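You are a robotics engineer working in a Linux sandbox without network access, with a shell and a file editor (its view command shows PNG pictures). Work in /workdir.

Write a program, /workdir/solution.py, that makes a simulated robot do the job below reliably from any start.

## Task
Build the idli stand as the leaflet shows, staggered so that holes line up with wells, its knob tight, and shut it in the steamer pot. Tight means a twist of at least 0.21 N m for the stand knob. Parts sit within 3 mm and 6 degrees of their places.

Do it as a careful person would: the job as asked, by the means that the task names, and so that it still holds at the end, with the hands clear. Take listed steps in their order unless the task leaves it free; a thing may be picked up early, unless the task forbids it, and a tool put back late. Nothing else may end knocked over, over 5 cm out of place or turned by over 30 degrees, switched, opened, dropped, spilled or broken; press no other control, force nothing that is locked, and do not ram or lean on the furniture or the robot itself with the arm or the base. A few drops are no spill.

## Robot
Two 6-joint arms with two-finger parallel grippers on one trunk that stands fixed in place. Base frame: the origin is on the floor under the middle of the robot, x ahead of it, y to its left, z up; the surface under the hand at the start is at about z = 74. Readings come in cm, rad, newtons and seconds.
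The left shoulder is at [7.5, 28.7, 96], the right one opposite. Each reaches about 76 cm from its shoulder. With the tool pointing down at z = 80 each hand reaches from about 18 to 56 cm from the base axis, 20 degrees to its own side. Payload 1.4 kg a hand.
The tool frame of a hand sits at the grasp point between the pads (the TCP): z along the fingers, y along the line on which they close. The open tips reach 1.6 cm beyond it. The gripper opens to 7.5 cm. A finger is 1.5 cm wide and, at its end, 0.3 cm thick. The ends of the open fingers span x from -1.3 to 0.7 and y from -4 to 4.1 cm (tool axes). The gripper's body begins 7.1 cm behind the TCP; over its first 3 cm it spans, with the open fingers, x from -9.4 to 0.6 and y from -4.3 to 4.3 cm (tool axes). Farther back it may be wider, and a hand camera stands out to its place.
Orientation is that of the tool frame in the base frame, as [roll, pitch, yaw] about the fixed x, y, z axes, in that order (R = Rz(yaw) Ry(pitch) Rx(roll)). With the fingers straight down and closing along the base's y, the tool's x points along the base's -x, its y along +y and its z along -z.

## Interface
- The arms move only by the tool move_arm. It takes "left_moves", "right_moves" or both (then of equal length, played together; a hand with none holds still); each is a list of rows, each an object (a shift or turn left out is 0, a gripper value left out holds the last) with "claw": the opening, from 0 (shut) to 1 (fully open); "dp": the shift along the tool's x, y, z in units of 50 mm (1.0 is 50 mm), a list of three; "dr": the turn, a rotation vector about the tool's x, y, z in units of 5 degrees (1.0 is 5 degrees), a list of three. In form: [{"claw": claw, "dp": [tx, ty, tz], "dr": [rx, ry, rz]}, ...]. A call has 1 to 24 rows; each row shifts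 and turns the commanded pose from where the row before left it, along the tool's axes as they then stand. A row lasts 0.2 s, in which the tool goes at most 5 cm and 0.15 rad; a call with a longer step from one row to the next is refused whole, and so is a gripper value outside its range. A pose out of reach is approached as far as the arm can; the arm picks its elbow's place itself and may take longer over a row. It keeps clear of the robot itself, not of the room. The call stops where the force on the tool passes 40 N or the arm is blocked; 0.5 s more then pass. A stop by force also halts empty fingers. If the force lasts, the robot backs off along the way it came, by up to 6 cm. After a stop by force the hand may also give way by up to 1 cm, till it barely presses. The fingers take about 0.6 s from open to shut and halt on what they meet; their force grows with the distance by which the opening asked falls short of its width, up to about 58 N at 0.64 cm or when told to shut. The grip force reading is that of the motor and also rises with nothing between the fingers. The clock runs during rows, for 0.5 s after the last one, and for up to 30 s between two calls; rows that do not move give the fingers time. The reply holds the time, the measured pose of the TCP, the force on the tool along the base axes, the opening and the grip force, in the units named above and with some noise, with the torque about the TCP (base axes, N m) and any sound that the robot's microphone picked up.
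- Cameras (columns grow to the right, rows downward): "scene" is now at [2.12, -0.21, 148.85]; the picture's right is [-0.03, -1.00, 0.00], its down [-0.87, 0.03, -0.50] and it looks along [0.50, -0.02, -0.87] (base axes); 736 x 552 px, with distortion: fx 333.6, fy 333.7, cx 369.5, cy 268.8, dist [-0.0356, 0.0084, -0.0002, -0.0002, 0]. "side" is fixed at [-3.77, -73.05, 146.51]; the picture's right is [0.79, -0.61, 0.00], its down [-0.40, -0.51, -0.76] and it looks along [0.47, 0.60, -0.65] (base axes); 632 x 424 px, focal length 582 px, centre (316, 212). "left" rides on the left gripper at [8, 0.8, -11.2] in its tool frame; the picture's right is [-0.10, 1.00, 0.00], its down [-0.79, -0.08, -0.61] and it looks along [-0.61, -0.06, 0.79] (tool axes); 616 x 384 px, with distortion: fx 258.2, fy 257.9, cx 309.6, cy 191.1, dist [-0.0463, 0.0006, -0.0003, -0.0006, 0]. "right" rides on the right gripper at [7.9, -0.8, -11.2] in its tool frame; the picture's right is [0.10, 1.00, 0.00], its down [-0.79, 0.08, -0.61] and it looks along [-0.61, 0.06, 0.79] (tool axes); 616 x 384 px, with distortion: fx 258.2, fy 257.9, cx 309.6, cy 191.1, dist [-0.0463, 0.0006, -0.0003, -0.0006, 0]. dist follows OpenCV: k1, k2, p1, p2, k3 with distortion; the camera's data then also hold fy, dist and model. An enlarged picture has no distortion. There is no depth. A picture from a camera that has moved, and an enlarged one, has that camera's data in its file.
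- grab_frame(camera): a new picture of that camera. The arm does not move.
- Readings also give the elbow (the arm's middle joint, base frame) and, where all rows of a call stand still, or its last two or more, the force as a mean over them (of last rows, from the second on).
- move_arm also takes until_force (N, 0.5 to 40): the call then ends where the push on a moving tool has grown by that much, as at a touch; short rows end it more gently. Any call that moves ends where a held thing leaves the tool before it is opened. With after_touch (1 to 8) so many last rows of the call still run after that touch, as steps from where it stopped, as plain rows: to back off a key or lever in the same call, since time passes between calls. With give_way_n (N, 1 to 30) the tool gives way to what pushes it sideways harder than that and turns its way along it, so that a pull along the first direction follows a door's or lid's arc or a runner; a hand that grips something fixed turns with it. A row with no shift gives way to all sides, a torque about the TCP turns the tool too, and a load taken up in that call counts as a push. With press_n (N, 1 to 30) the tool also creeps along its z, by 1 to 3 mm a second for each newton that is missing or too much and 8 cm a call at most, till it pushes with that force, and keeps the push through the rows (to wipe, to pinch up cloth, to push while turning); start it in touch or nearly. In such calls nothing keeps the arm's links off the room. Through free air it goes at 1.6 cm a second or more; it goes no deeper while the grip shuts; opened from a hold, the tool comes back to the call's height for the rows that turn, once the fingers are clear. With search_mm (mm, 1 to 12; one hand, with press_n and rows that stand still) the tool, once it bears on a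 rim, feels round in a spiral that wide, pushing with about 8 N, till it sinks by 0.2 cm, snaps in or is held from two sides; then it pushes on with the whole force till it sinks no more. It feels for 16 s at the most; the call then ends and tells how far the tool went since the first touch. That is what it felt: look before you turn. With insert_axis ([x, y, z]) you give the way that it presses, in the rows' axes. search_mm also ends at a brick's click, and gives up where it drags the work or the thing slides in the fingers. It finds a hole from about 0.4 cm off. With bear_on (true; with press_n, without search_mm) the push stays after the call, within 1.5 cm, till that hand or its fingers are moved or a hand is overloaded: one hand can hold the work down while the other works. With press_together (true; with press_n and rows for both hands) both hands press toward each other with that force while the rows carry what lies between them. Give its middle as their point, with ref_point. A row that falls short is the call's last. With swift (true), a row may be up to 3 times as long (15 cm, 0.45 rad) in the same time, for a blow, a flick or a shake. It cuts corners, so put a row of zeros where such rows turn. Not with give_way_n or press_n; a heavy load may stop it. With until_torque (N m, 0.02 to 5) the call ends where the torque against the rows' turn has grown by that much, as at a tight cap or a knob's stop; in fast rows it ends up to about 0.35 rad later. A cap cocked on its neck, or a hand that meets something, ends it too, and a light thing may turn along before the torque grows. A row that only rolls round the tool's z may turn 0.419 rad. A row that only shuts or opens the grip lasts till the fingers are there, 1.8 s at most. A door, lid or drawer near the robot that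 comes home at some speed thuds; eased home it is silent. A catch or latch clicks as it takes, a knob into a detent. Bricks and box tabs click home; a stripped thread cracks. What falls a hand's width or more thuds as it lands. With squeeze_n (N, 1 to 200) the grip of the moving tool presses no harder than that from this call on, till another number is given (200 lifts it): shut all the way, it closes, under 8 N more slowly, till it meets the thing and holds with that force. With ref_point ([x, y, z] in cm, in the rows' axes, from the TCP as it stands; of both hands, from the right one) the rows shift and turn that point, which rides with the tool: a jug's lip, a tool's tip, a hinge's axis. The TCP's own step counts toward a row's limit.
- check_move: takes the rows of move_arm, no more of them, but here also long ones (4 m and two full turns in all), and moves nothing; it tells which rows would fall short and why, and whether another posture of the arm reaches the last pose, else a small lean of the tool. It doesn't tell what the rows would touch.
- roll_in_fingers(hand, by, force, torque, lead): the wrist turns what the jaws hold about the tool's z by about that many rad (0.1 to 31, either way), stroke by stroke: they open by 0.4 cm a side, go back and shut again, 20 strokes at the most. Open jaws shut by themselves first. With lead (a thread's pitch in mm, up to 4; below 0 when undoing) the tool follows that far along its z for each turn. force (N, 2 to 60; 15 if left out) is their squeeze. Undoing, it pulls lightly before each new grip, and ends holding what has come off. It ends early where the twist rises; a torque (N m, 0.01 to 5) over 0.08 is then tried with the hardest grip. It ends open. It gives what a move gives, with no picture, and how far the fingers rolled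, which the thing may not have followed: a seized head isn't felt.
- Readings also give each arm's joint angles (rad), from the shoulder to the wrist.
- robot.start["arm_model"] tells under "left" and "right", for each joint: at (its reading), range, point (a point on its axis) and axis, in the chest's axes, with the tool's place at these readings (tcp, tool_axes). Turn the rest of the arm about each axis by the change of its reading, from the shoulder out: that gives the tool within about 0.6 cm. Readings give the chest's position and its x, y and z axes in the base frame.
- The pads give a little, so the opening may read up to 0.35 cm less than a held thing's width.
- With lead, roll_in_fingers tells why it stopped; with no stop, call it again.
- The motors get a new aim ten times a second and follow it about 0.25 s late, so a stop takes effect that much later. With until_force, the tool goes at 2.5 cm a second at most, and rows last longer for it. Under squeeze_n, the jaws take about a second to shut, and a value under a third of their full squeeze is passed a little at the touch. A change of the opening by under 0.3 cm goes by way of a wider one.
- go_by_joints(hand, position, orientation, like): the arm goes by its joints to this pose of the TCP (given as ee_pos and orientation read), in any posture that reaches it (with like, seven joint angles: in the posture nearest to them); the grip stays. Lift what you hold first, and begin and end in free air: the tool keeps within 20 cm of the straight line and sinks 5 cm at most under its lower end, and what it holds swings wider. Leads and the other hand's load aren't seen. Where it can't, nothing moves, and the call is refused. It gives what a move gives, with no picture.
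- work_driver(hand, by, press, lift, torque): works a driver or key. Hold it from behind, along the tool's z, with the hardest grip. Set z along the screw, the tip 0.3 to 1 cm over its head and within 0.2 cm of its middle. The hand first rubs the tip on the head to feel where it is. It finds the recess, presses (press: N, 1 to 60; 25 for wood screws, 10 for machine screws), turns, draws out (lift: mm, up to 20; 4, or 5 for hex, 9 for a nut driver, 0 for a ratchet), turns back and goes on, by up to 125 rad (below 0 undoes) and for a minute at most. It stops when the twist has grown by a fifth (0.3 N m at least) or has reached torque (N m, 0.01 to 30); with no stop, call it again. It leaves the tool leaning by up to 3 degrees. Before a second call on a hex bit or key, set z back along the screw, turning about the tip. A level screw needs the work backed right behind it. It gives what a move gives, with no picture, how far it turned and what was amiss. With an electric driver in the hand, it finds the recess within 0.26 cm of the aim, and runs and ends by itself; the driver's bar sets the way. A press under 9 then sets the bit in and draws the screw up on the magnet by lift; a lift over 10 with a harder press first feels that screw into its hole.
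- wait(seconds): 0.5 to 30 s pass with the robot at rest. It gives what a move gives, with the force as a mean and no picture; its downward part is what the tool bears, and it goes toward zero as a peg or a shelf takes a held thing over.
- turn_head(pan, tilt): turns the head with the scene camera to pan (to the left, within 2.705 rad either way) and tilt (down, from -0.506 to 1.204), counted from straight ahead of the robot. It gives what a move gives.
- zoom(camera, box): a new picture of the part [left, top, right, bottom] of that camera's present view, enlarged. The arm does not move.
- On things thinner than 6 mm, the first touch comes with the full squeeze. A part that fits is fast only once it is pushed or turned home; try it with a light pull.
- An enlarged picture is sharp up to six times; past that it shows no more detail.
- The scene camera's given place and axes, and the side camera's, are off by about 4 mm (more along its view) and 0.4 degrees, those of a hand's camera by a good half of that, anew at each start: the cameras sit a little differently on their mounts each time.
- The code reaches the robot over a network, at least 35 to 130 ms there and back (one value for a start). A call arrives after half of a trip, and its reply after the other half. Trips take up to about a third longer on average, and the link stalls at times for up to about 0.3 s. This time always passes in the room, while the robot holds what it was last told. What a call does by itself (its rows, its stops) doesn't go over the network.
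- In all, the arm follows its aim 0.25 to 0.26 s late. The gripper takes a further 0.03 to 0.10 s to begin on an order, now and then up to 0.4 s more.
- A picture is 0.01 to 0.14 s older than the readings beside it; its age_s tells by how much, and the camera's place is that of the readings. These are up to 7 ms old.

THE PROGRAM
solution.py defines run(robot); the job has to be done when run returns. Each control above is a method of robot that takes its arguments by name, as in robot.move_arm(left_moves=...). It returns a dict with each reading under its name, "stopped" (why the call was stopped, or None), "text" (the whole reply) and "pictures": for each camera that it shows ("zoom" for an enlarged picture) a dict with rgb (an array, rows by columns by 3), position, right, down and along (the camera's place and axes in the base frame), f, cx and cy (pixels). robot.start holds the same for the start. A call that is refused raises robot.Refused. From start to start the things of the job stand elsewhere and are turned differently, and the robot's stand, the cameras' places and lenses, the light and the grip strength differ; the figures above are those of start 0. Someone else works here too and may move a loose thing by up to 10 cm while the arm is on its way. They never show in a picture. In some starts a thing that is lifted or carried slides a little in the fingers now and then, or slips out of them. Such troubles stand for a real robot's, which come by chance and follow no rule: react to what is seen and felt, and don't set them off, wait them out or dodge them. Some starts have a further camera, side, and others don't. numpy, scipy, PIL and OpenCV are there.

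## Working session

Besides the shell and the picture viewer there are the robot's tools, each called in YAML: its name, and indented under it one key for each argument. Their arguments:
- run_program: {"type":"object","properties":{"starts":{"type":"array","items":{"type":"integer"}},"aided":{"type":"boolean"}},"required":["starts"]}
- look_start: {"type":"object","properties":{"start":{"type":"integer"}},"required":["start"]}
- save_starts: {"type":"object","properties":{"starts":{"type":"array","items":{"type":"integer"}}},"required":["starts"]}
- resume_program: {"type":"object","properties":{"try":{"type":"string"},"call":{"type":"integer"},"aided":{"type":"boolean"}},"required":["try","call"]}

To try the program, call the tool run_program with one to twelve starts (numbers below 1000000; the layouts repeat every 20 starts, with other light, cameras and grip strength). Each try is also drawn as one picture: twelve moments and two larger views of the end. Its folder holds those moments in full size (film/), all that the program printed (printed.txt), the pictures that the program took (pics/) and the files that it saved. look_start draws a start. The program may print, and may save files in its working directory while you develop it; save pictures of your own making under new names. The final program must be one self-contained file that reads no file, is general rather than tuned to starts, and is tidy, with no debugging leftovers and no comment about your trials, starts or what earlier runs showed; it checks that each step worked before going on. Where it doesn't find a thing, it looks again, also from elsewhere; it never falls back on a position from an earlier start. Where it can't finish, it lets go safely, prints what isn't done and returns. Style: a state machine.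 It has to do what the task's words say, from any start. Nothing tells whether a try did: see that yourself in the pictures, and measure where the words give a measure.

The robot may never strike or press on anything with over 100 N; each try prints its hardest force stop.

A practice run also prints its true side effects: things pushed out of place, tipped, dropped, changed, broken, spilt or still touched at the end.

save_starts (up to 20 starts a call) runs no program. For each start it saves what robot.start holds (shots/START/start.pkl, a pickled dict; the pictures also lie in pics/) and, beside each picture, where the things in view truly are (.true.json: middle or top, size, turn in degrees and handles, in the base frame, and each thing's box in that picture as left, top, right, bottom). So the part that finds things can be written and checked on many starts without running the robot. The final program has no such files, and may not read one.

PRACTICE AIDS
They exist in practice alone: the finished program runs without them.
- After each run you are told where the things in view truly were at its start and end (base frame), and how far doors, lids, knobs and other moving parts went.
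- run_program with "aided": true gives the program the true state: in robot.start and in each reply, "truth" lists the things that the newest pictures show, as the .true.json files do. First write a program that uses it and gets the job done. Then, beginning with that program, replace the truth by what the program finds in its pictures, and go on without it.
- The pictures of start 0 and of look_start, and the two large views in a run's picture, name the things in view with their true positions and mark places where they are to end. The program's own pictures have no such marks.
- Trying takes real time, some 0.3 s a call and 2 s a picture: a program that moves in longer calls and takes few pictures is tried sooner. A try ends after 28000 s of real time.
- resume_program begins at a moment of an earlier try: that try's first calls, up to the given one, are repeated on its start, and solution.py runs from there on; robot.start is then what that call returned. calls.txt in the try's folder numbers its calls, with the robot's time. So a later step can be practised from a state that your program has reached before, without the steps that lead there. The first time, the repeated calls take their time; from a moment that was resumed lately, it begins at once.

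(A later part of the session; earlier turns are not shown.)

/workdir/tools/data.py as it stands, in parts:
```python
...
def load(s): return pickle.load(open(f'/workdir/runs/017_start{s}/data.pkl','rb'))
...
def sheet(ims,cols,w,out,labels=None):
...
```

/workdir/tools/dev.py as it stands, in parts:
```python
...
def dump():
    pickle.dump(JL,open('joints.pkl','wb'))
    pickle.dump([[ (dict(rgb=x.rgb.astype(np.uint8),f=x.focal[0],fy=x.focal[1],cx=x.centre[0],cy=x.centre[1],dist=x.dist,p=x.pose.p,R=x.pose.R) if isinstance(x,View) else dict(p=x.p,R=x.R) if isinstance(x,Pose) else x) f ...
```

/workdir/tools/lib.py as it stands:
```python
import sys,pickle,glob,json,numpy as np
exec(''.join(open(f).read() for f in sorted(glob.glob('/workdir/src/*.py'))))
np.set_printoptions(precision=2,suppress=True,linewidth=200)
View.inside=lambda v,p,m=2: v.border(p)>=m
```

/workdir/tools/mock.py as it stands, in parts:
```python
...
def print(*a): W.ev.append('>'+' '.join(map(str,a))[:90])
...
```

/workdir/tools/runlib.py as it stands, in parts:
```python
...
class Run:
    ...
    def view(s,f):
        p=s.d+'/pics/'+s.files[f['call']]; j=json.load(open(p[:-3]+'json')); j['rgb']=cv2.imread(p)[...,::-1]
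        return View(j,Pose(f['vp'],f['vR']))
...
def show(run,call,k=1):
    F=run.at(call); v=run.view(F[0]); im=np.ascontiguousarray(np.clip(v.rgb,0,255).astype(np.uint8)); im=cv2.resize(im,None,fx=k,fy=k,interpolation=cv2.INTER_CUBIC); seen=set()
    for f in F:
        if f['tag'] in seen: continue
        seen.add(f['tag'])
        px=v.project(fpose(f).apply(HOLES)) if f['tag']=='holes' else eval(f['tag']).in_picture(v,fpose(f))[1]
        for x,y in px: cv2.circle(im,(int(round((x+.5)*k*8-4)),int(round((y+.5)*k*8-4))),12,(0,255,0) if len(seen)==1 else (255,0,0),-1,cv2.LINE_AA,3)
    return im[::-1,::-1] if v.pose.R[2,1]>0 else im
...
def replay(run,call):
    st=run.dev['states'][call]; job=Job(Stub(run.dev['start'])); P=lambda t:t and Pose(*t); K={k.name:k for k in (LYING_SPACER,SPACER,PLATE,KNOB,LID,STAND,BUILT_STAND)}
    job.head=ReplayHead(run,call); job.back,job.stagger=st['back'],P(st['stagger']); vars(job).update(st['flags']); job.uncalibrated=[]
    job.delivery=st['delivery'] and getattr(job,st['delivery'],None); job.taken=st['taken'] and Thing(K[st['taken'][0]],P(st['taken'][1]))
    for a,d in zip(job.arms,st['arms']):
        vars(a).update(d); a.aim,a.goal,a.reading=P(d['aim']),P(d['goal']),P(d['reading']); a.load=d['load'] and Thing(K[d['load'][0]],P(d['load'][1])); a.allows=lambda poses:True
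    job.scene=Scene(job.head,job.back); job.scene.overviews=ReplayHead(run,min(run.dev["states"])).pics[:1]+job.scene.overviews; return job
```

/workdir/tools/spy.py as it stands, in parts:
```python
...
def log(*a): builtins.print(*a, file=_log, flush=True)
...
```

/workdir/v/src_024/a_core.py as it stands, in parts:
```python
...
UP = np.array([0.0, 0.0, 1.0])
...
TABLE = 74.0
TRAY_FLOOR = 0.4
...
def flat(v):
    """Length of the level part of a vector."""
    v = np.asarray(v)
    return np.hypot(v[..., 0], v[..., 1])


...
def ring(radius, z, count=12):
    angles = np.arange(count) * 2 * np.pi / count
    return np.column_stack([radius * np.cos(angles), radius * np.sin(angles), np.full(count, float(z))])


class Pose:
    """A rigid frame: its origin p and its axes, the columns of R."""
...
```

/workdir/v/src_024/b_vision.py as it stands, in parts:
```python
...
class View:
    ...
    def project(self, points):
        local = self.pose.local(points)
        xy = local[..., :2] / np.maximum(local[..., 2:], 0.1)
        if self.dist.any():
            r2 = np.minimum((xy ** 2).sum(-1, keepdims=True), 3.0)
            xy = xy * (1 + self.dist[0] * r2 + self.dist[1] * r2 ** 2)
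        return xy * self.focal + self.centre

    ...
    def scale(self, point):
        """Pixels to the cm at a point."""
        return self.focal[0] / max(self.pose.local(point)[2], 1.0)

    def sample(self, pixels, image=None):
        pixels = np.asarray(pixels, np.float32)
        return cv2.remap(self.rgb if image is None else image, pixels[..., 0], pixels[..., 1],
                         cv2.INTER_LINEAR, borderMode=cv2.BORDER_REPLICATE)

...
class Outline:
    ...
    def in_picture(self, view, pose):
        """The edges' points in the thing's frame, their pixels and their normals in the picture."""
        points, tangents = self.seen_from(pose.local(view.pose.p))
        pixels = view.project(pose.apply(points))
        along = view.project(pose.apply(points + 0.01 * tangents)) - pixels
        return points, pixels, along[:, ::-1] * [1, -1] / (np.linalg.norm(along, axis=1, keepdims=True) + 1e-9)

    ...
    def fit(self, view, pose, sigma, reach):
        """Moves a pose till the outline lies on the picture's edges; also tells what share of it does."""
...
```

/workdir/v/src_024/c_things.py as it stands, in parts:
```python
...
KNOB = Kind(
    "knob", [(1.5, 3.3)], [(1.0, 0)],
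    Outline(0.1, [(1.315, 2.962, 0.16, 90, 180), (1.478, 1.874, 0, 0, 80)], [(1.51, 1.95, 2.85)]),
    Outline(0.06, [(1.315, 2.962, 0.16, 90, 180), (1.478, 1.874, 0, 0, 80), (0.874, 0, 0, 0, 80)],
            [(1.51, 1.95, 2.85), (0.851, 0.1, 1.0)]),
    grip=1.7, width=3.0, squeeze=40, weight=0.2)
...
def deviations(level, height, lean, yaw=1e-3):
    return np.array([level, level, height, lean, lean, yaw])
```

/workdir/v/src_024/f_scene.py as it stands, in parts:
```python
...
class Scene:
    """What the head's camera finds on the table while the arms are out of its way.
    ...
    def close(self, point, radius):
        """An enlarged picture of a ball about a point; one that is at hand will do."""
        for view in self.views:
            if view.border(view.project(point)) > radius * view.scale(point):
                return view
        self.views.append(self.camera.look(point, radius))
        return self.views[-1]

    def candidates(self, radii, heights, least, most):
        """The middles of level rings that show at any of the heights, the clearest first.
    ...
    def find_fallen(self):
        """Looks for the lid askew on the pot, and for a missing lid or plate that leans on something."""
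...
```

```bash
cd /workdir; cat > v/aa3.py <<'E'
import re,glob,sys,numpy as np
np.set_printoptions(precision=2,suppress=True,linewidth=200)
def vec(s): return np.array([float(x) for x in s.split()])
rows=[]
for f in sorted(glob.glob('runs/0*/log.txt')):
    if not 19<=int(f[5:8])<=23: continue
    kind=None; L=open(f).read().split('\n'); att=0
    for i,l in enumerate(L):
        if l.startswith('== pick'): kind=L[i+1].split('[')[0].strip(); side=L[i+1].split(']')[1].split()[0]; att=0
        if l.startswith('    track') and 'ERR' in l: terr=vec(re.findall(r'ERR \[([^\]]*)\]',l)[0])
        if l.startswith('    rod ') and 'ERR' in l:
            v=re.findall(r'\[([^\]]*)\]',l); stn=vec(v[2]); slides=[]; rerr=vec(v[3])
        if l.startswith('    slide') and 'stn' in globals(): slides.append(vec(re.findall(r'\[([^\]]*)\]',l)[1])[:3])
        if l.startswith('    slip_on') and 'stn' in globals():
            a=np.radians(stn[1]+stn[3]); R=np.array([[np.cos(a),np.sin(a),0],[-np.sin(a),np.cos(a),0],[0,0,1]])
            aim=np.array([[-0.06, 0, 0], [-0.35, 0, 0], [0.25, 0, 0], [-0.1, 0.25, 0], [-0.1, -0.25, 0]])[att%5]
            print(f[5:-8],kind,side,att,'True' in l,'rod',R@rerr,'load',R@terr,'true miss',R@(rerr-terr)+aim,'lag',R@slides[1],'tilt %.0f'%stn[4]); att+=1
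E
python3 v/aa3.py
```

```text
022_start63 spacer left 0 True rod [ 0.04 -0.46 -0.03] load [-0.2  -0.34  0.01] true miss [ 0.18 -0.12 -0.04] lag [0.07 0.01 0.08] tilt 47
022_start63 plate left 0 True rod [ 0.17 -0.25  0.01] load [ 0.09 -0.16 -0.34] true miss [ 0.03 -0.09  0.35] lag [-0.05 -0.04 -0.14] tilt 47
022_start63 spacer right 0 True rod [-0.31 -0.09 -0.13] load [-0.43 -0.15 -0.07] true miss [ 0.06  0.05 -0.06] lag [-0.08 -0.1  -0.1 ] tilt 47
022_start63 plate left 0 True rod [-0.   -0.24  0.  ] load [ 0.   -0.21  0.01] true miss [-0.06 -0.03 -0.01] lag [-0.11  0.01 -0.08] tilt 40
022_start63 spacer right 0 True rod [-0.38 -0.1  -0.15] load [-0.42 -0.1  -0.13] true miss [-0.02 -0.   -0.02] lag [ 0.06 -0.04 -0.21] tilt 40
022_start63 plate left 0 True rod [ 0.04 -0.24  0.  ] load [ 0.09 -0.26 -0.08] true miss [-0.1   0.01  0.08] lag [-0.03 -0.02  0.09] tilt 33
022_start63 spacer right 0 True rod [-0.4 -0.1 -0.1] load [-0.4  -0.09 -0.03] true miss [-0.07 -0.01 -0.07] lag [0.15 0.01 0.09] tilt 33
022_start63 plate left 0 True rod [ 0.02 -0.3   0.  ] load [ 0.   -0.28 -0.02] true miss [-0.05 -0.01  0.02] lag [-0.06 -0.19 -0.24] tilt 33
022_start63 knob left 0 True rod [-0.18 -0.41  0.01] load [-0.11 -0.32 -0.03] true miss [-0.13 -0.09  0.04] lag [-0.1   0.06  0.09] tilt 47
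022_start64 spacer left 0 False rod [ 0.39 -0.46  0.01] load [ 0.08 -0.4   0.08] true miss [ 0.24 -0.06 -0.07] lag [ 0.14 -0.13  0.1 ] tilt 47
022_start64 spacer left 1 True rod [ 0.39 -0.3  -0.01] load [ 0.2  -0.22  0.04] true miss [-0.16 -0.08 -0.05] lag [ 0.06  0.06 -0.06] tilt 47
022_start64 plate right 0 True rod [-0.16 -0.36 -0.01] load [-0.09 -0.41 -0.05] true miss [-0.14  0.05  0.04] lag [ 0.02  0.03 -0.02] tilt 47
022_start64 spacer right 0 True rod [-0.24 -0.64 -0.2 ] load [-0.31 -0.67 -0.15] true miss [ 0.01  0.02 -0.05] lag [-0.08 -0.05  0.05] tilt 47
022_start64 plate left 0 False rod [ 0.51 -0.11  0.  ] load [ 0.42 -0.13 -0.14] true miss [0.03 0.02 0.14] lag [ 0.03 -0.02  0.09] tilt 47
022_start64 plate left 1 False rod [ 0.42 -0.25  0.  ] load [ 0.41 -0.12 -0.09] true miss [-0.34 -0.13  0.09] lag [ 0.01  0.01 -0.01] tilt 47
022_start64 plate left 2 False rod [ 0.42 -0.25  0.  ] load [ 0.41 -0.17 -0.03] true miss [ 0.26 -0.08  0.03] lag [ 0.07 -0.   -0.12] tilt 47
022_start64 plate left 3 False rod [ 0.42 -0.25  0.  ] load [ 0.4  -0.24 -0.03] true miss [-0.09  0.24  0.03] lag [-0.01  0.09  0.03] tilt 47
022_start64 plate left 4 True rod [ 0.42 -0.25  0.  ] load [ 0.35 -0.19 -0.1 ] true miss [-0.03 -0.31  0.1 ] lag [-0.02 -0.01  0.11] tilt 48
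022_start64 spacer right 0 True rod [-0.23 -0.43 -0.16] load [-0.34 -0.42 -0.05] true miss [ 0.06 -0.   -0.11] lag [-0.02  0.11 -0.04] tilt 16
022_start64 plate left 0 True rod [ 0.44 -0.25  0.  ] load [ 0.35 -0.2  -0.14] true miss [ 0.03 -0.05  0.14] lag [-0.1  -0.06 -0.03] tilt 33
022_start64 spacer right 0 True rod [-0.21 -0.4  -0.17] load [-0.14 -0.38 -0.12] true miss [-0.13 -0.02 -0.05] lag [-0.01  0.16  0.06] tilt 16
022_start65 spacer left 0 True rod [-0.19  0.31 -0.07] load [-0.32  0.35 -0.07] true miss [ 0.07 -0.04  0.  ] lag [-0.02  0.1   0.  ] tilt 47
022_start65 plate left 0 True rod [-0.36  0.17 -0.02] load [-0.33  0.19 -0.31] true miss [-0.09 -0.01  0.29] lag [-0.08 -0.03 -0.1 ] tilt 46
022_start65 spacer left 0 False rod [-0.23  0.25 -0.06] load [-0.27  0.33 -0.07] true miss [-0.02 -0.08  0.01] lag [-0.07 -0.08 -0.07] tilt 47
022_start65 spacer left 1 False rod [-0.23 -0.02 -0.04] load [-0.33  0.05 -0.05] true miss [-0.25 -0.07  0.01] lag [-0.05  0.08 -0.18] tilt 47
022_start65 spacer left 2 False rod [-0.22  0.22 -0.02] load [-0.35  0.25 -0.06] true miss [ 0.38 -0.02  0.04] lag [0.05 0.05 0.  ] tilt 47
022_start65 spacer left 3 True rod [-0.23  0.18 -0.02] load [-0.3   0.22 -0.01] true miss [-0.02  0.2  -0.01] lag [-0.03  0.02 -0.03] tilt 47
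022_start65 plate left 0 True rod [-0.35  0.17  0.  ] load [-0.3   0.22 -0.14] true miss [-0.11 -0.05  0.14] lag [ 0.04 -0.22  0.12] tilt 40
022_start65 spacer left 0 False rod [-0.24  0.28  0.02] load [-0.24  0.35 -0.06] true miss [-0.06 -0.07  0.08] lag [0.02 0.15 0.04] tilt 40
022_start65 spacer left 1 False rod [-0.25  0.1   0.  ] load [-0.24  0.17 -0.01] true miss [-0.36 -0.06  0.01] lag [-0.06  0.   -0.11] tilt 40
022_start65 spacer left 2 False rod [-0.23  0.1   0.05] load [-0.27  0.13  0.04] true miss [ 0.3  -0.02  0.01] lag [-0.07  0.01 -0.28] tilt 39
022_start65 spacer left 3 False rod [-0.17 -0.01  0.1 ] load [-0.21  0.    0.08] true miss [-0.05  0.24  0.02] lag [-0.05 -0.01 -0.39] tilt 38
022_start65 spacer left 4 True rod [-0.19  0.03  0.05] load [-0.21  0.05  0.03] true miss [-0.08 -0.27  0.02] lag [ 0.   -0.08 -0.29] tilt 38
022_start65 plate left 0 False rod [-0.43  0.21  0.  ] load [-0.65 -0.46 -0.86] true miss [0.17 0.68 0.86] lag [-0.16 -0.05 -0.14] tilt 39
022_start65 plate left 1 False rod [-0.33  0.35  0.  ] load [-0.23  0.28 -0.53] true miss [-0.44  0.07  0.53] lag [ 0.03 -0.01 -0.09] tilt 38
022_start65 plate left 2 True rod [-0.42  0.22  0.  ] load [-0.33  0.15 -0.08] true miss [0.16 0.07 0.08] lag [ 0.02 -0.02 -0.28] tilt 41
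022_start65 spacer left 0 False rod [-0.22  0.31  0.  ] load [-0.22  0.32  0.05] true miss [-0.06 -0.01 -0.05] lag [-0.05 -0.1  -0.14] tilt 40
022_start65 spacer left 1 False rod [-0.18  0.    0.04] load [-0.27  0.03  0.07] true miss [-0.26 -0.03 -0.03] lag [ 0.02 -0.    0.07] tilt 40
022_start65 spacer left 2 False rod [-0.21  0.23  0.02] load [-0.33  0.26  0.07] true miss [ 0.37 -0.03 -0.05] lag [-0.13 -0.06 -0.21] tilt 39
022_start65 spacer left 3 False rod [-0.15  0.15  0.05] load [-0.24  0.19  0.09] true miss [-0.02  0.21 -0.04] lag [-0.07 -0.04 -0.42] tilt 39
022_start65 spacer left 4 False rod [-0.19  0.04  0.01] load [-0.35  0.06  0.04] true miss [ 0.06 -0.27 -0.03] lag [-0.01  0.02 -0.22] tilt 40
022_start65 spacer left 5 False rod [-0.22  0.01 -0.01] load [-0.28  0.04  0.03] true miss [-0.   -0.02 -0.04] lag [0.01 0.11 0.24] tilt 40
022_start65 spacer left 6 True rod [-0.21  0.2   0.02] load [-0.27  0.21  0.04] true miss [-0.3  -0.01 -0.02] lag [-0.03  0.02 -0.3 ] tilt 40
022_start65 plate left 0 True rod [-0.36  0.12  0.  ] load [-0.36  0.2  -0.06] true miss [-0.06 -0.08  0.06] lag [ 0.11 -0.03  0.06] tilt 40
022_start65 knob right 0 True rod [ 0.16  0.42 -0.28] load [ 0.16  0.37 -0.32] true miss [-0.06  0.04  0.04] lag [-0.    0.04 -0.06] tilt 47
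022_start66 spacer right 0 True rod [-0.49  0.01 -0.31] load [-0.57  0.15 -0.34] true miss [ 0.03 -0.14  0.03] lag [-0.01 -0.04 -0.08] tilt 47
022_start66 plate right 0 True rod [-0.36  0.05 -0.01] load [-0.37  0.04 -0.06] true miss [-0.05  0.01  0.05] lag [-0.12 -0.02 -0.12] tilt 47
022_start66 spacer right 0 True rod [-0.54 -0.32 -0.31] load [-0.6  -0.23 -0.3 ] true miss [-0.01 -0.09 -0.01] lag [ 0.    0.03 -0.01] tilt 47
022_start66 plate right 0 True rod [-0.29  0.2   0.  ] load [-0.26  0.27 -0.08] true miss [-0.09 -0.08  0.08] lag [-0.11 -0.02 -0.12] tilt 40
022_start66 spacer right 0 True rod [-0.61 -0.01 -0.28] load [-0.61  0.01 -0.28] true miss [-0.06 -0.02  0.  ] lag [-0.1  -0.06 -0.11] tilt 33
022_start66 plate right 0 True rod [-0.39  0.14  0.  ] load [-0.33  0.16 -0.16] true miss [-0.12 -0.01  0.16] lag [-0.09  0.05 -0.08] tilt 40
022_start66 spacer right 0 True rod [-0.64 -0.   -0.25] load [-0.63 -0.01 -0.23] true miss [-0.07  0.01 -0.02] lag [-0.13  0.04 -0.18] tilt 25
022_start66 plate left 0 True rod [-0.18 -0.39  0.  ] load [-0.19 -0.3  -0.05] true miss [-0.05 -0.09  0.05] lag [-0.   -0.14  0.09] tilt 47
022_start66 knob right 0 False rod [-0.67 -0.32 -0.25] load [-0.5  -0.26 -0.29] true miss [-0.23 -0.06  0.04] lag [-0.07  0.01  0.03] tilt 33
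022_start66 knob right 1 False rod [-0.65 -0.29 -0.21] load [-0.6  -0.23 -0.29] true miss [-0.4  -0.07  0.08] lag [-0.04 -0.11 -0.1 ] tilt 33
022_start66 knob right 2 True rod [-0.64 -0.19 -0.22] load [-0.57 -0.09 -0.26] true miss [ 0.18 -0.1   0.04] lag [-0.    0.08  0.03] tilt 33
022_start67 spacer right 0 True rod [-0.35  0.09 -0.37] load [-0.42  0.09 -0.36] true miss [ 0.01 -0.   -0.01] lag [ 0.07 -0.03  0.06] tilt 47
022_start67 plate right 0 True rod [-0.12  0.4  -0.01] load [-0.16  0.28 -0.16] true miss [-0.03  0.12  0.15] lag [-0.08 -0.03 -0.33] tilt 47
022_start67 spacer right 0 True rod [-0.43 -0.01 -0.39] load [-0.43  0.04 -0.32] true miss [-0.06 -0.04 -0.07] lag [-0.1  -0.08 -0.04] tilt 47
022_start67 plate left 0 True rod [-0.33 -0.25  0.  ] load [-0.32 -0.26 -0.12] true miss [-0.07  0.01  0.12] lag [-0.03 -0.03 -0.01] tilt 40
022_start67 spacer right 0 True rod [-0.43  0.28 -0.27] load [-0.43  0.32 -0.33] true miss [-0.06 -0.04  0.06] lag [-0.08  0.04 -0.11] tilt 33
022_start67 plate left 0 True rod [-0.35 -0.19  0.  ] load [-0.18 -0.04 -0.74] true miss [-0.24 -0.15  0.74] lag [-0.   -0.06 -0.01] tilt 38
022_start67 spacer right 0 True rod [-0.37  0.28 -0.39] load [-0.46  0.34 -0.41] true miss [ 0.04 -0.05  0.02] lag [-0.04 -0.   -0.13] tilt 47
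022_start67 plate left 0 True rod [-0.29 -0.28  0.  ] load [-0.26 -0.29 -0.16] true miss [-0.09  0.01  0.16] lag [-0.06  0.09  0.05] tilt 40
022_start67 knob right 0 True rod [-0.42  0.03 -0.33] load [-0.44  0.02 -0.33] true miss [-0.04  0.01  0.  ] lag [ 0.03 -0.07 -0.07] tilt 47
022_start73 spacer right 0 True rod [ 0.12 -0.19 -0.32] load [ 0.01 -0.18 -0.31] true miss [ 0.05 -0.01 -0.01] lag [ 0.    0.01 -0.02] tilt 47
022_start73 plate right 0 True rod [0.24 0.03 0.01] load [ 0.22  0.01 -0.15] true miss [-0.04  0.01  0.16] lag [-0.02 -0.18 -0.01] tilt 47
022_start73 spacer right 0 True rod [ 0.03 -0.27 -0.32] load [ 0.01 -0.27 -0.31] true miss [-0.04  0.   -0.01] lag [-0.03  0.03  0.02] tilt 47
022_start73 plate left 0 True rod [-0.07  0.18  0.  ] load [-0.05  0.22 -0.07] true miss [-0.08 -0.04  0.07] lag [-0.09  0.03 -0.1 ] tilt 40
022_start73 spacer right 0 True rod [ 0.02 -0.27 -0.33] load [ 0.01 -0.17 -0.27] true miss [-0.04 -0.1  -0.06] lag [-0.04 -0.04  0.02] tilt 47
022_start73 plate left 0 True rod [-0.05  0.15  0.  ] load [ 0.03  0.25 -0.33] true miss [-0.14 -0.1   0.33] lag [-0.03  0.08 -0.07] tilt 39
022_start76 spacer left 0 False rod [0.03 0.28 0.17] load [-0.23  0.41  0.31] true miss [ 0.2  -0.13 -0.14] lag [ 0.06  0.11 -0.07] tilt 47
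022_start76 spacer left 1 True rod [0.02 0.25 0.27] load [-0.26  0.21  0.35] true miss [-0.07  0.04 -0.08] lag [-0.12  0.06 -0.09] tilt 46
022_start76 plate left 0 True rod [-0.07  0.21 -0.01] load [-0.04  0.18 -0.17] true miss [-0.09  0.03  0.16] lag [-0.04  0.03 -0.01] tilt 47
022_start76 spacer left 0 False rod [0.01 0.38 0.23] load [-0.28  0.42  0.31] true miss [ 0.23 -0.05 -0.08] lag [-0.02  0.09  0.09] tilt 47
022_start76 spacer left 1 True rod [0.02 0.16 0.3 ] load [-0.27  0.16  0.37] true miss [-0.05  0.   -0.07] lag [-0.04 -0.07 -0.08] tilt 47
022_start76 plate left 0 False rod [-0.11  0.24  0.  ] load [ 0.    0.23 -0.18] true miss [-0.17  0.01  0.18] lag [-0.05 -0.16  0.06] tilt 40
022_start76 plate left 1 True rod [-0.11  0.24  0.  ] load [ 0.01  0.26 -0.1 ] true miss [-0.46 -0.02  0.1 ] lag [0.03 0.07 0.12] tilt 41
022_start76 spacer left 0 False rod [0.07 0.3  0.31] load [-0.16  0.37  0.39] true miss [ 0.17 -0.07 -0.08] lag [-0.09 -0.04  0.14] tilt 33
022_start76 spacer left 1 True rod [0.11 0.16 0.37] load [-0.08  0.17  0.42] true miss [-0.16 -0.02 -0.05] lag [-0.13 -0.01 -0.02] tilt 32
022_start76 plate left 0 True rod [-0.15  0.21  0.  ] load [-0.05  0.24 -0.12] true miss [-0.16 -0.02  0.12] lag [-0.1   0.05 -0.17] tilt 33
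022_start76 spacer right 0 False rod [ 0.12  0.19 -0.19] load [ 0.02  0.16 -0.2 ] true miss [0.04 0.03 0.01] lag [-0.05 -0.11  0.06] tilt 40
022_start76 spacer right 1 True rod [ 0.09 -0.04 -0.23] load [-0.15 -0.05 -0.22] true miss [-0.11  0.01 -0.01] lag [-0.14  0.01 -0.15] tilt 41
022_start76 plate left 0 True rod [-0.14  0.14  0.  ] load [-0.09  0.22 -0.18] true miss [-0.11 -0.08  0.18] lag [-0.11 -0.04 -0.22] tilt 33
022_start76 knob left 0 True rod [-0.06  0.36  0.36] load [-0.    0.41  0.34] true miss [-0.12 -0.06  0.02] lag [-0.04 -0.04  0.09] tilt 40
023_start81 spacer right 0 True rod [ 0.05  0.36 -0.34] load [-0.07  0.4  -0.36] true miss [ 0.06 -0.04  0.02] lag [ 0.02 -0.04 -0.02] tilt 47
023_start82 spacer right 0 True rod [ 0.46 -0.14 -0.21] load [ 0.39 -0.17 -0.16] true miss [ 0.01  0.03 -0.05] lag [-0.06 -0.08 -0.09] tilt 47
023_start85 spacer left 0 True rod [0.31 0.09 0.03] load [0.17 0.02 0.01] true miss [0.08 0.06 0.02] lag [-0.08 -0.03 -0.01] tilt 47
023_start88 spacer right 0 True rod [ 0.05 -0.03 -0.22] load [-0.08 -0.09 -0.18] true miss [ 0.07  0.05 -0.04] lag [-0.07 -0.08  0.03] tilt 47
023_start88 plate left 0 True rod [-0.06  0.13 -0.01] load [ 0.05  0.14 -0.15] true miss [-0.17 -0.01  0.14] lag [-0.01  0.03 -0.06] tilt 47
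023_start91 spacer right 0 True rod [ 0.2  -0.07 -0.43] load [ 0.17 -0.06 -0.41] true miss [-0.03 -0.   -0.02] lag [-0.02 -0.01 -0.2 ] tilt 47
023_start97 spacer right 0 True rod [-0.22  0.03 -0.2 ] load [-0.31  0.01 -0.17] true miss [ 0.03  0.01 -0.03] lag [-0.05 -0.01 -0.12] tilt 47
```

```bash
cd /workdir; cat > v/aa4.py <<'E'
import re,glob,sys,numpy as np
np.set_printoptions(precision=2,suppress=True,linewidth=200)
def vec(s): return np.array([float(x) for x in s.split()])
for f in sorted(glob.glob('runs/0*/log.txt')):
    if int(f[5:8])<22: continue
    L=open(f).read().split('\n')
    for i,l in enumerate(L):
        if l.startswith('    bear -3.0'):
            V=lambda l,k: vec(re.findall(r'\[([^\]]*)\]',l)[k])
            e=V(L[i-1],0); z0=V(L[i-2],0)[2]
            print(f[5:-8],e,'press %.2f'%(e[2]+V(l,0)[2]-z0),'twist %.2f'%(e[2]+V(L[i+1],0)[2]-z0),'eased %.2f'%(e[2]+V(L[i+2],0)[2]-z0), V(L[i+1],1)[:2])
E
python3 v/aa4.py; cat > v/aa5.py <<'E'
exec(open('/workdir/tools/runlib.py').read())
R=Run('024_start115')
ims=[show(R,c) for c in (368,369,374,375,397,413)]
sheet(ims,3,500,'/workdir/v/aa5.png')
E
python3 v/aa5.py
```

```text
022_start63 [ 0.11 -0.09 -0.6 ] press -1.06 twist -1.00 eased -0.89 [-0.27 -0.14]
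022_start65 [ 0.05  0.02 -0.63] press -1.01 twist -1.00 eased -0.83 [-0.04  0.08]
022_start66 [-0.1   0.04 -0.62] press -1.10 twist -1.01 eased -0.96 [ 0.22 -0.  ]
022_start67 [ 0.05  0.   -0.57] press -1.02 twist -0.85 eased -0.77 [ 0.03 -0.21]
022_start76 [-0.01 -0.07 -0.89] press -1.00 twist -1.00 eased -0.85 [-0.07  0.12]
024_start102 [ 0.09  0.14 -0.79] press -0.97 twist -0.94 eased -0.86 [-0.08 -0.22]
024_start104 [ 0.09 -0.1  -0.7 ] press -1.12 twist -1.20 eased -0.99 [0.02 0.12]
024_start110 [ 0.16  0.16 -0.42] press -1.18 twist -1.20 eased -1.05 [-0.04 -0.07]
024_start115 [ 0.02 -0.04 -0.43] press -0.51 twist -0.49 eased -0.37 [-0.   -0.22]
024_start115 [-0.05 -0.05 -0.79] press -1.73 twist -1.60 eased -0.90 [0.6  0.11]
024_start119 [-0.02  0.09 -0.75] press -1.12 twist -1.11 eased -1.00 [0.08 0.05]
024_start133 [ 0.21 -0.16 -0.84] press -0.93 twist -0.90 eased -0.82 [0.06 0.04]
```

View /workdir/v/aa5.png

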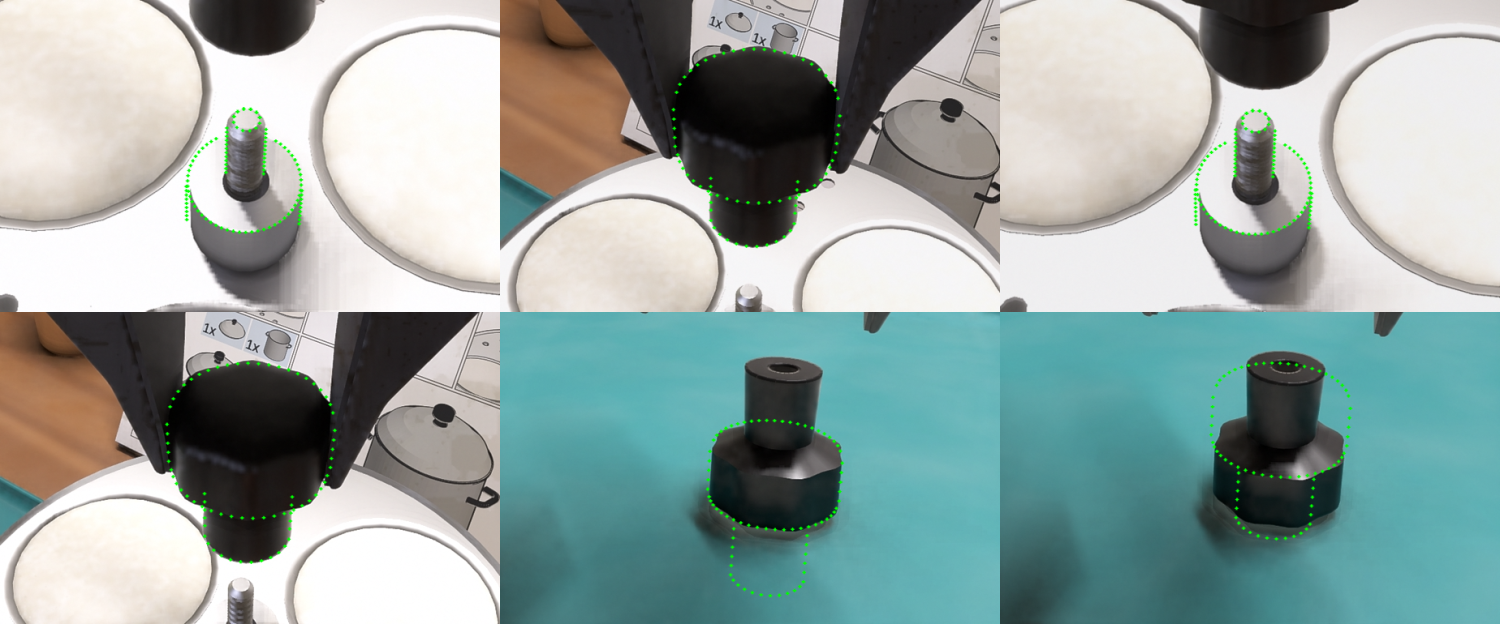

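```bash
cd /workdir; cat > v/aa6.py <<'E'
exec(open('/workdir/tools/runlib.py').read())
import resource
OUT=[]
def feats(view, guess, sigma):
    pose, share = KNOB.outline.fit(view, guess, sigma, 0.5)
    _, pixels, normals = KNOB.outline.in_picture(view, pose)
    outward = normals * np.sign(((pixels - pixels.mean(0)) * normals).sum(1))[:, None] * view.scale(pose.p)
    rim, ground = (view.sample((pixels + step * outward)[None])[0].mean(1) + 1 for step in (-0.25, 0.3))
    top = view.sample(view.project(np.vstack([pose.p + ring(r, 3.1) for r in (0.3, 0.6, 0.9)]))[None])[0] + 1
    rim, gloss = np.median(rim), np.percentile(top.mean(1), 90)
    dark, glossy = 1 - rim / max(gloss, np.percentile(ground, 80)), 1 - rim / gloss
    return pose,share,dark,glossy,np.ptp(top.mean(0)) / top.mean(),rim
def fsp(self):
    if self.top_knob or self.knob: return
    for k,middle in enumerate(self.candidates([1.45],[2.9],0.4,8)):
        guess=Pose(np.r_[middle[:2],TABLE+TRAY_FLOOR/2]); v=self.close(middle,3.5)
        pose,*f=feats(v,guess,deviations(0.5,0.02,0.002,0.1))
        px=v.project(pose.p+2*UP); s=v.scale(pose.p)*2.8; M=np.array([[48/s,0,48-px[0]*48/s],[0,48/s,48-px[1]*48/s]])
        OUT.append(dict(run=CUR[0],call=CUR[1],k=k,p=pose.p,f=f,scale=v.scale(pose.p),im=cv2.warpAffine(v.rgb,M,(96,96)).astype(np.uint8)))
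Scene.find_small_parts=fsp
for n in sys.argv[2:]:
    if not os.path.exists(f'runs/{n}/dev.pkl'): continue
    R=Run(n)
    for c in R.dev['states']:
        if R.dev['states'][c]['flags'].get('tight'): continue
        CUR=(n,c)
        try: replay(R,c)
        except Exception as e: print(n,c,repr(e))
    print(n,len(OUT),resource.getrusage(0).ru_maxrss//1024,flush=True)
pickle.dump(OUT,open(sys.argv[1],'wb'))
E
(python3 v/aa6.py v/k1.pkl $(ls runs | grep "^022\|^023") > v/k1.txt 2>&1 &) ; timeout 560 python3 v/aa6.py v/k2.pkl $(ls runs | grep "^024"); cat v/k1.txt
```

```text
024_start102 82 1395
024_start104 176 1395
024_start107 224 1395
024_start110 286 1755
024_start113 372 1755
024_start115 445 1755
024_start119 524 1755
024_start133 618 1755
022_start63 85 1472
022_start64 171 1472
022_start65 237 1472
022_start66 308 1472
022_start67 374 1472
022_start73 448 1963
022_start76 532 1963
023_start79 604 1963
```

```bash
cd /workdir; cat v/k1.txt; ls -la v/k*.pkl; ps aux --sort=-rss | head -5 | cut -c1-200; free -m
```

```text
022_start63 85 1472
022_start64 171 1472
022_start65 237 1472
022_start66 308 1472
022_start67 374 1472
022_start73 448 1963
022_start76 532 1963
023_start79 604 1963
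023_start81 666 1963
023_start82 730 1963
023_start85 794 1963
023_start88 843 1963
023_start91 923 1963
023_start97 987 1963
-rw-r--r-- 1 agent agent 27508311 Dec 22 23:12 v/k1.pkl
-rw-r--r-- 1 agent agent 17224104 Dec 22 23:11 v/k2.pkl
-rw-r--r-- 1 agent agent 34676188 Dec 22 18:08 v/knobs.pkl
USER       PID %CPU %MEM    VSZ   RSS TTY      STAT START   TIME COMMAND
root         1  0.5  0.3  67816 14848 ?        S<Ll 13:03   3:05 /process_api --firecracker-init --addr 0.0.0.0:2024 --max-ws-buffer-size 32768 --block-local-connections --log-vsock-port 5002 --contro
agent     8356  0.0  0.1   7112  4208 ?        R    23:18   0:00 ps aux --sort=-rss
agent      683  0.0  0.0   6192  3696 ?        Ss   13:03   0:01 bash /dev/fd/3
               total        used        free      shared  buff/cache   available
Mem:            3984         335        3687          13         173        3649
Swap:              0           0           0
```

```bash
cd /workdir; cat > v/aa7.py <<'E'
exec(open('/workdir/tools/data.py').read())
O=pickle.load(open('v/k1.pkl','rb'))+pickle.load(open('v/k2.pkl','rb'))
for o in O:
    s,d,g,c,rim=o['f']; o['s']=s+d+g/2-c
O.sort(key=lambda o:-o['s'])
first={}
for o in sorted(O,key=lambda o:(o['call'],-o['s'])): first.setdefault(o['run'],o['p'])
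for o in O: o['true']=flat(o['p']-first[o['run']])<0.8
T=[o for o in O if o['true']]; F=[o for o in O if not o['true']]
print(len(T),len(F)); print('true low',[round(o['s'],2) for o in T[-15:]]); print('false high',[round(o['s'],2) for o in F[:25]])
print('rank of true',np.bincount([o['k'] for o in T]))
S=T[-12:]+F[:36]
sheet([o['im'] for o in S],12,125,'v/aa7.png',['%.2f %s'%(o['s'],o['run'][9:]) for o in S])
for o in T[-6:]+F[:14]: print(o['run'],o['call'],o['k'],o['p'].round(1),np.round(o['f'],2),'%.0f'%o['scale'])
for i,n in enumerate(['share','dark','glossy','colour','rim']): print(n,np.percentile([o['f'][i] for o in T],[0,5,50,95,100]).round(2))
E
python3 v/aa7.py
```

```text
214 1391
true low [np.float64(1.63), np.float64(1.63), np.float64(1.62), np.float64(1.62), np.float64(1.62), np.float64(1.61), np.float64(1.61), np.float64(1.61), np.float64(1.6), np.float64(1.57), np.float64(1.56), np.float64(1.56), np.float64(1.54), np.float64(1.53), np.float32(0.69)]
false high [np.float64(2.12), np.float64(2.0), np.float64(1.99), np.float64(1.92), np.float64(1.88), np.float64(1.88), np.float64(1.86), np.float64(1.86), np.float64(1.72), np.float64(1.7), np.float64(1.59), np.float64(1.56), np.float64(1.56), np.float64(1.56), np.float64(1.55), np.float64(1.54), np.float64(1.51), np.float64(1.5), np.float64(1.43), np.float64(1.36), np.float64(1.34), np.float64(1.32), np.float64(1.31), np.float64(1.31), np.float64(1.31)]
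rank of true [145  28  26  12   0   0   2   1]
024_start104 362 2 [23.2 -9.3 74.2] [ 0.6   0.77  0.77  0.2  39.62] 25
024_start104 332 2 [23.2 -9.3 74.2] [ 0.6   0.77  0.77  0.19 40.23] 25
024_start104 144 2 [23.2 -9.3 74.2] [ 0.6   0.77  0.77  0.19 40.93] 25
024_start104 96 3 [23.2 -9.3 74.2] [ 0.57  0.78  0.78  0.19 38.46] 25
024_start104 206 2 [23.2 -9.3 74.2] [ 0.57  0.77  0.77  0.19 40.23] 25
023_start85 241 7 [50.3 -8.2 74.2] [  0.     0.54   0.54   0.13 107.45] 22
023_start97 244 0 [ 33.7 -15.8  74.2] [ 0.93  0.81  0.81  0.02 27.19] 26
023_start97 272 0 [ 33.6 -15.8  74.2] [ 0.8   0.81  0.81  0.02 23.66] 26
023_start97 215 0 [ 33.6 -15.8  74.2] [ 0.8   0.81  0.81  0.02 23.67] 26
023_start85 241 0 [ 47.5 -11.4  74.2] [ 0.8   0.77  0.77  0.03 30.3 ] 22
023_start81 232 0 [ 38.2 -21.6  74.2] [ 0.73  0.77  0.77  0.01 33.24] 22
023_start81 256 0 [ 38.2 -21.6  74.2] [ 0.73  0.77  0.77  0.01 33.27] 22
023_start85 269 0 [ 47.5 -11.4  74.2] [ 0.77  0.75  0.75  0.03 39.7 ] 22
023_start81 209 0 [ 38.2 -21.6  74.2] [ 0.7   0.77  0.77  0.   32.75] 22
024_start115 400 0 [28.3  8.  74.2] [ 0.73  0.66  0.66  0.01 72.77] 26
024_start115 384 0 [28.3  8.  74.2] [ 0.63  0.71  0.71  0.01 70.24] 26
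024_start113 561 3 [ 25.7 -17.8  74.2] [ 0.57  0.75  0.75  0.1  40.79] 24
024_start113 404 0 [37.7 -9.7 74.2] [ 0.57  0.78  0.78  0.18 29.37] 22
024_start113 721 3 [ 25.6 -17.8  74.2] [ 0.53  0.75  0.75  0.1  40.01] 23
024_start113 561 0 [37.9 -9.9 74.2] [ 0.53  0.8   0.8   0.18 27.21] 22
share [0.   0.63 0.8  0.87 0.93]
dark [0.54 0.7  0.76 0.8  0.82]
glossy [0.54 0.7  0.76 0.79 0.82]
colour [0.01 0.03 0.07 0.19 0.2 ]
rim [ 20.54  28.03  42.61  56.7  107.45]
```

View /workdir/v/aa7.png

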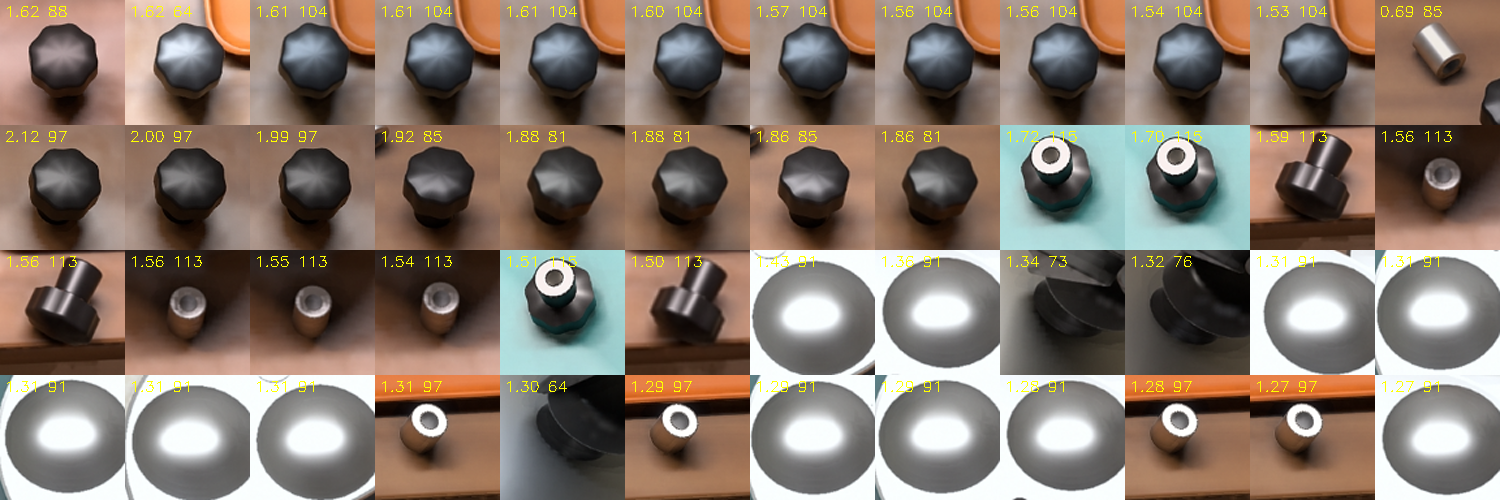

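```bash
cd /workdir; cat tools/ed.py; cat > v/mem.py <<'E'
import resource,time
exec(open('/workdir/tools/runlib.py').read())
print('base',resource.getrusage(0).ru_maxrss//1024)
R=Run('024_start119'); cs=list(R.dev['states'])
for c in cs[:3]:
    t=time.process_time(); j=replay(R,c); j.scene.find_fallen(); print(c,resource.getrusage(0).ru_maxrss//1024,'%.1f'%(time.process_time()-t)); import gc; del j; gc.collect()
E
python3 v/mem.py; grep -n "\.rgb" src/*.py | cut -c1-170; grep -n "find_rod\|slip_on\|knob_at\|AIMS" tools/*.py | cut -c1-160
```

```text
def sub(f,a,b,n=1):
    f='/workdir/'+f; s=open(f).read(); assert s.count(a)>=1,(f,a); assert n==0 or s.count(a)==1,('many',f,a); open(f,'w').write(s.replace(a,b))
def between(f,a,b,new):
    f='/workdir/'+f; s=open(f).read(); i=s.index(a); j=s.index(b,i); open(f,'w').write(s[:i]+new+s[j:])
A,B,C,D,E,F,G=['src/'+n+'.py' for n in 'a_core b_vision c_things d_arm e_plan f_scene g_job'.split()]
base 98
74 356 4.8
103 356 11.9
125 356 2.7
src/b_vision.py:13:        self.rgb = np.asarray(picture["rgb"], np.float32)
src/b_vision.py:14:        self.size = np.array(self.rgb.shape[1::-1])
src/b_vision.py:37:        return cv2.remap(self.rgb if image is None else image, pixels[..., 0], pixels[..., 1],
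src/b_vision.py:50:        grey, width = self.rgb.mean(2), max(9, self.scale(point))
src/b_vision.py:178:        field = edge_field(cv2.resize(view.rgb, None, fx=1 / shrink, fy=1 / shrink, interpolation=cv2.INTER_AREA))
src/b_vision.py:198:        soft = cv2.GaussianBlur(view.rgb, (0, 0), max(0.25 * grain, 0.7))
src/b_vision.py:253:        self.rgb = np.zeros(self.SHAPE + (3,), np.float32)
src/b_vision.py:258:            cv2.warpPerspective(view.rgb, warp, self.SHAPE[::-1], self.rgb,
src/b_vision.py:267:            small = cv2.resize(self.rgb, None, fx=1 / shrink, fy=1 / shrink, interpolation=cv2.INTER_AREA)
src/b_vision.py:294:        small = cv2.resize(self.rgb, None, fx=0.5, fy=0.5, interpolation=cv2.INTER_AREA)
tools/mock.py:112:Job.sight=sight; Job.track=lambda s,a,v:True; Job.confirm=lambda s,*a:None; Job.find_rod=lambda s,a:W.stand.p+ROD_TOP*UP
tools/spy.py:79:wrapm(Job, 'find_rod', after=lambda r, j, arm: log('    rod', r, 'off', r - j.scene.stand.p - ROD_TOP * UP, st(arm), err(STAND, Pose(r - ROD_TOP
tools/spy.py:80:wrapm(Job, 'slip_on', after=lambda r, j, arm, at: log('    slip_on', r, arm.load_pose.p - at.p))
```

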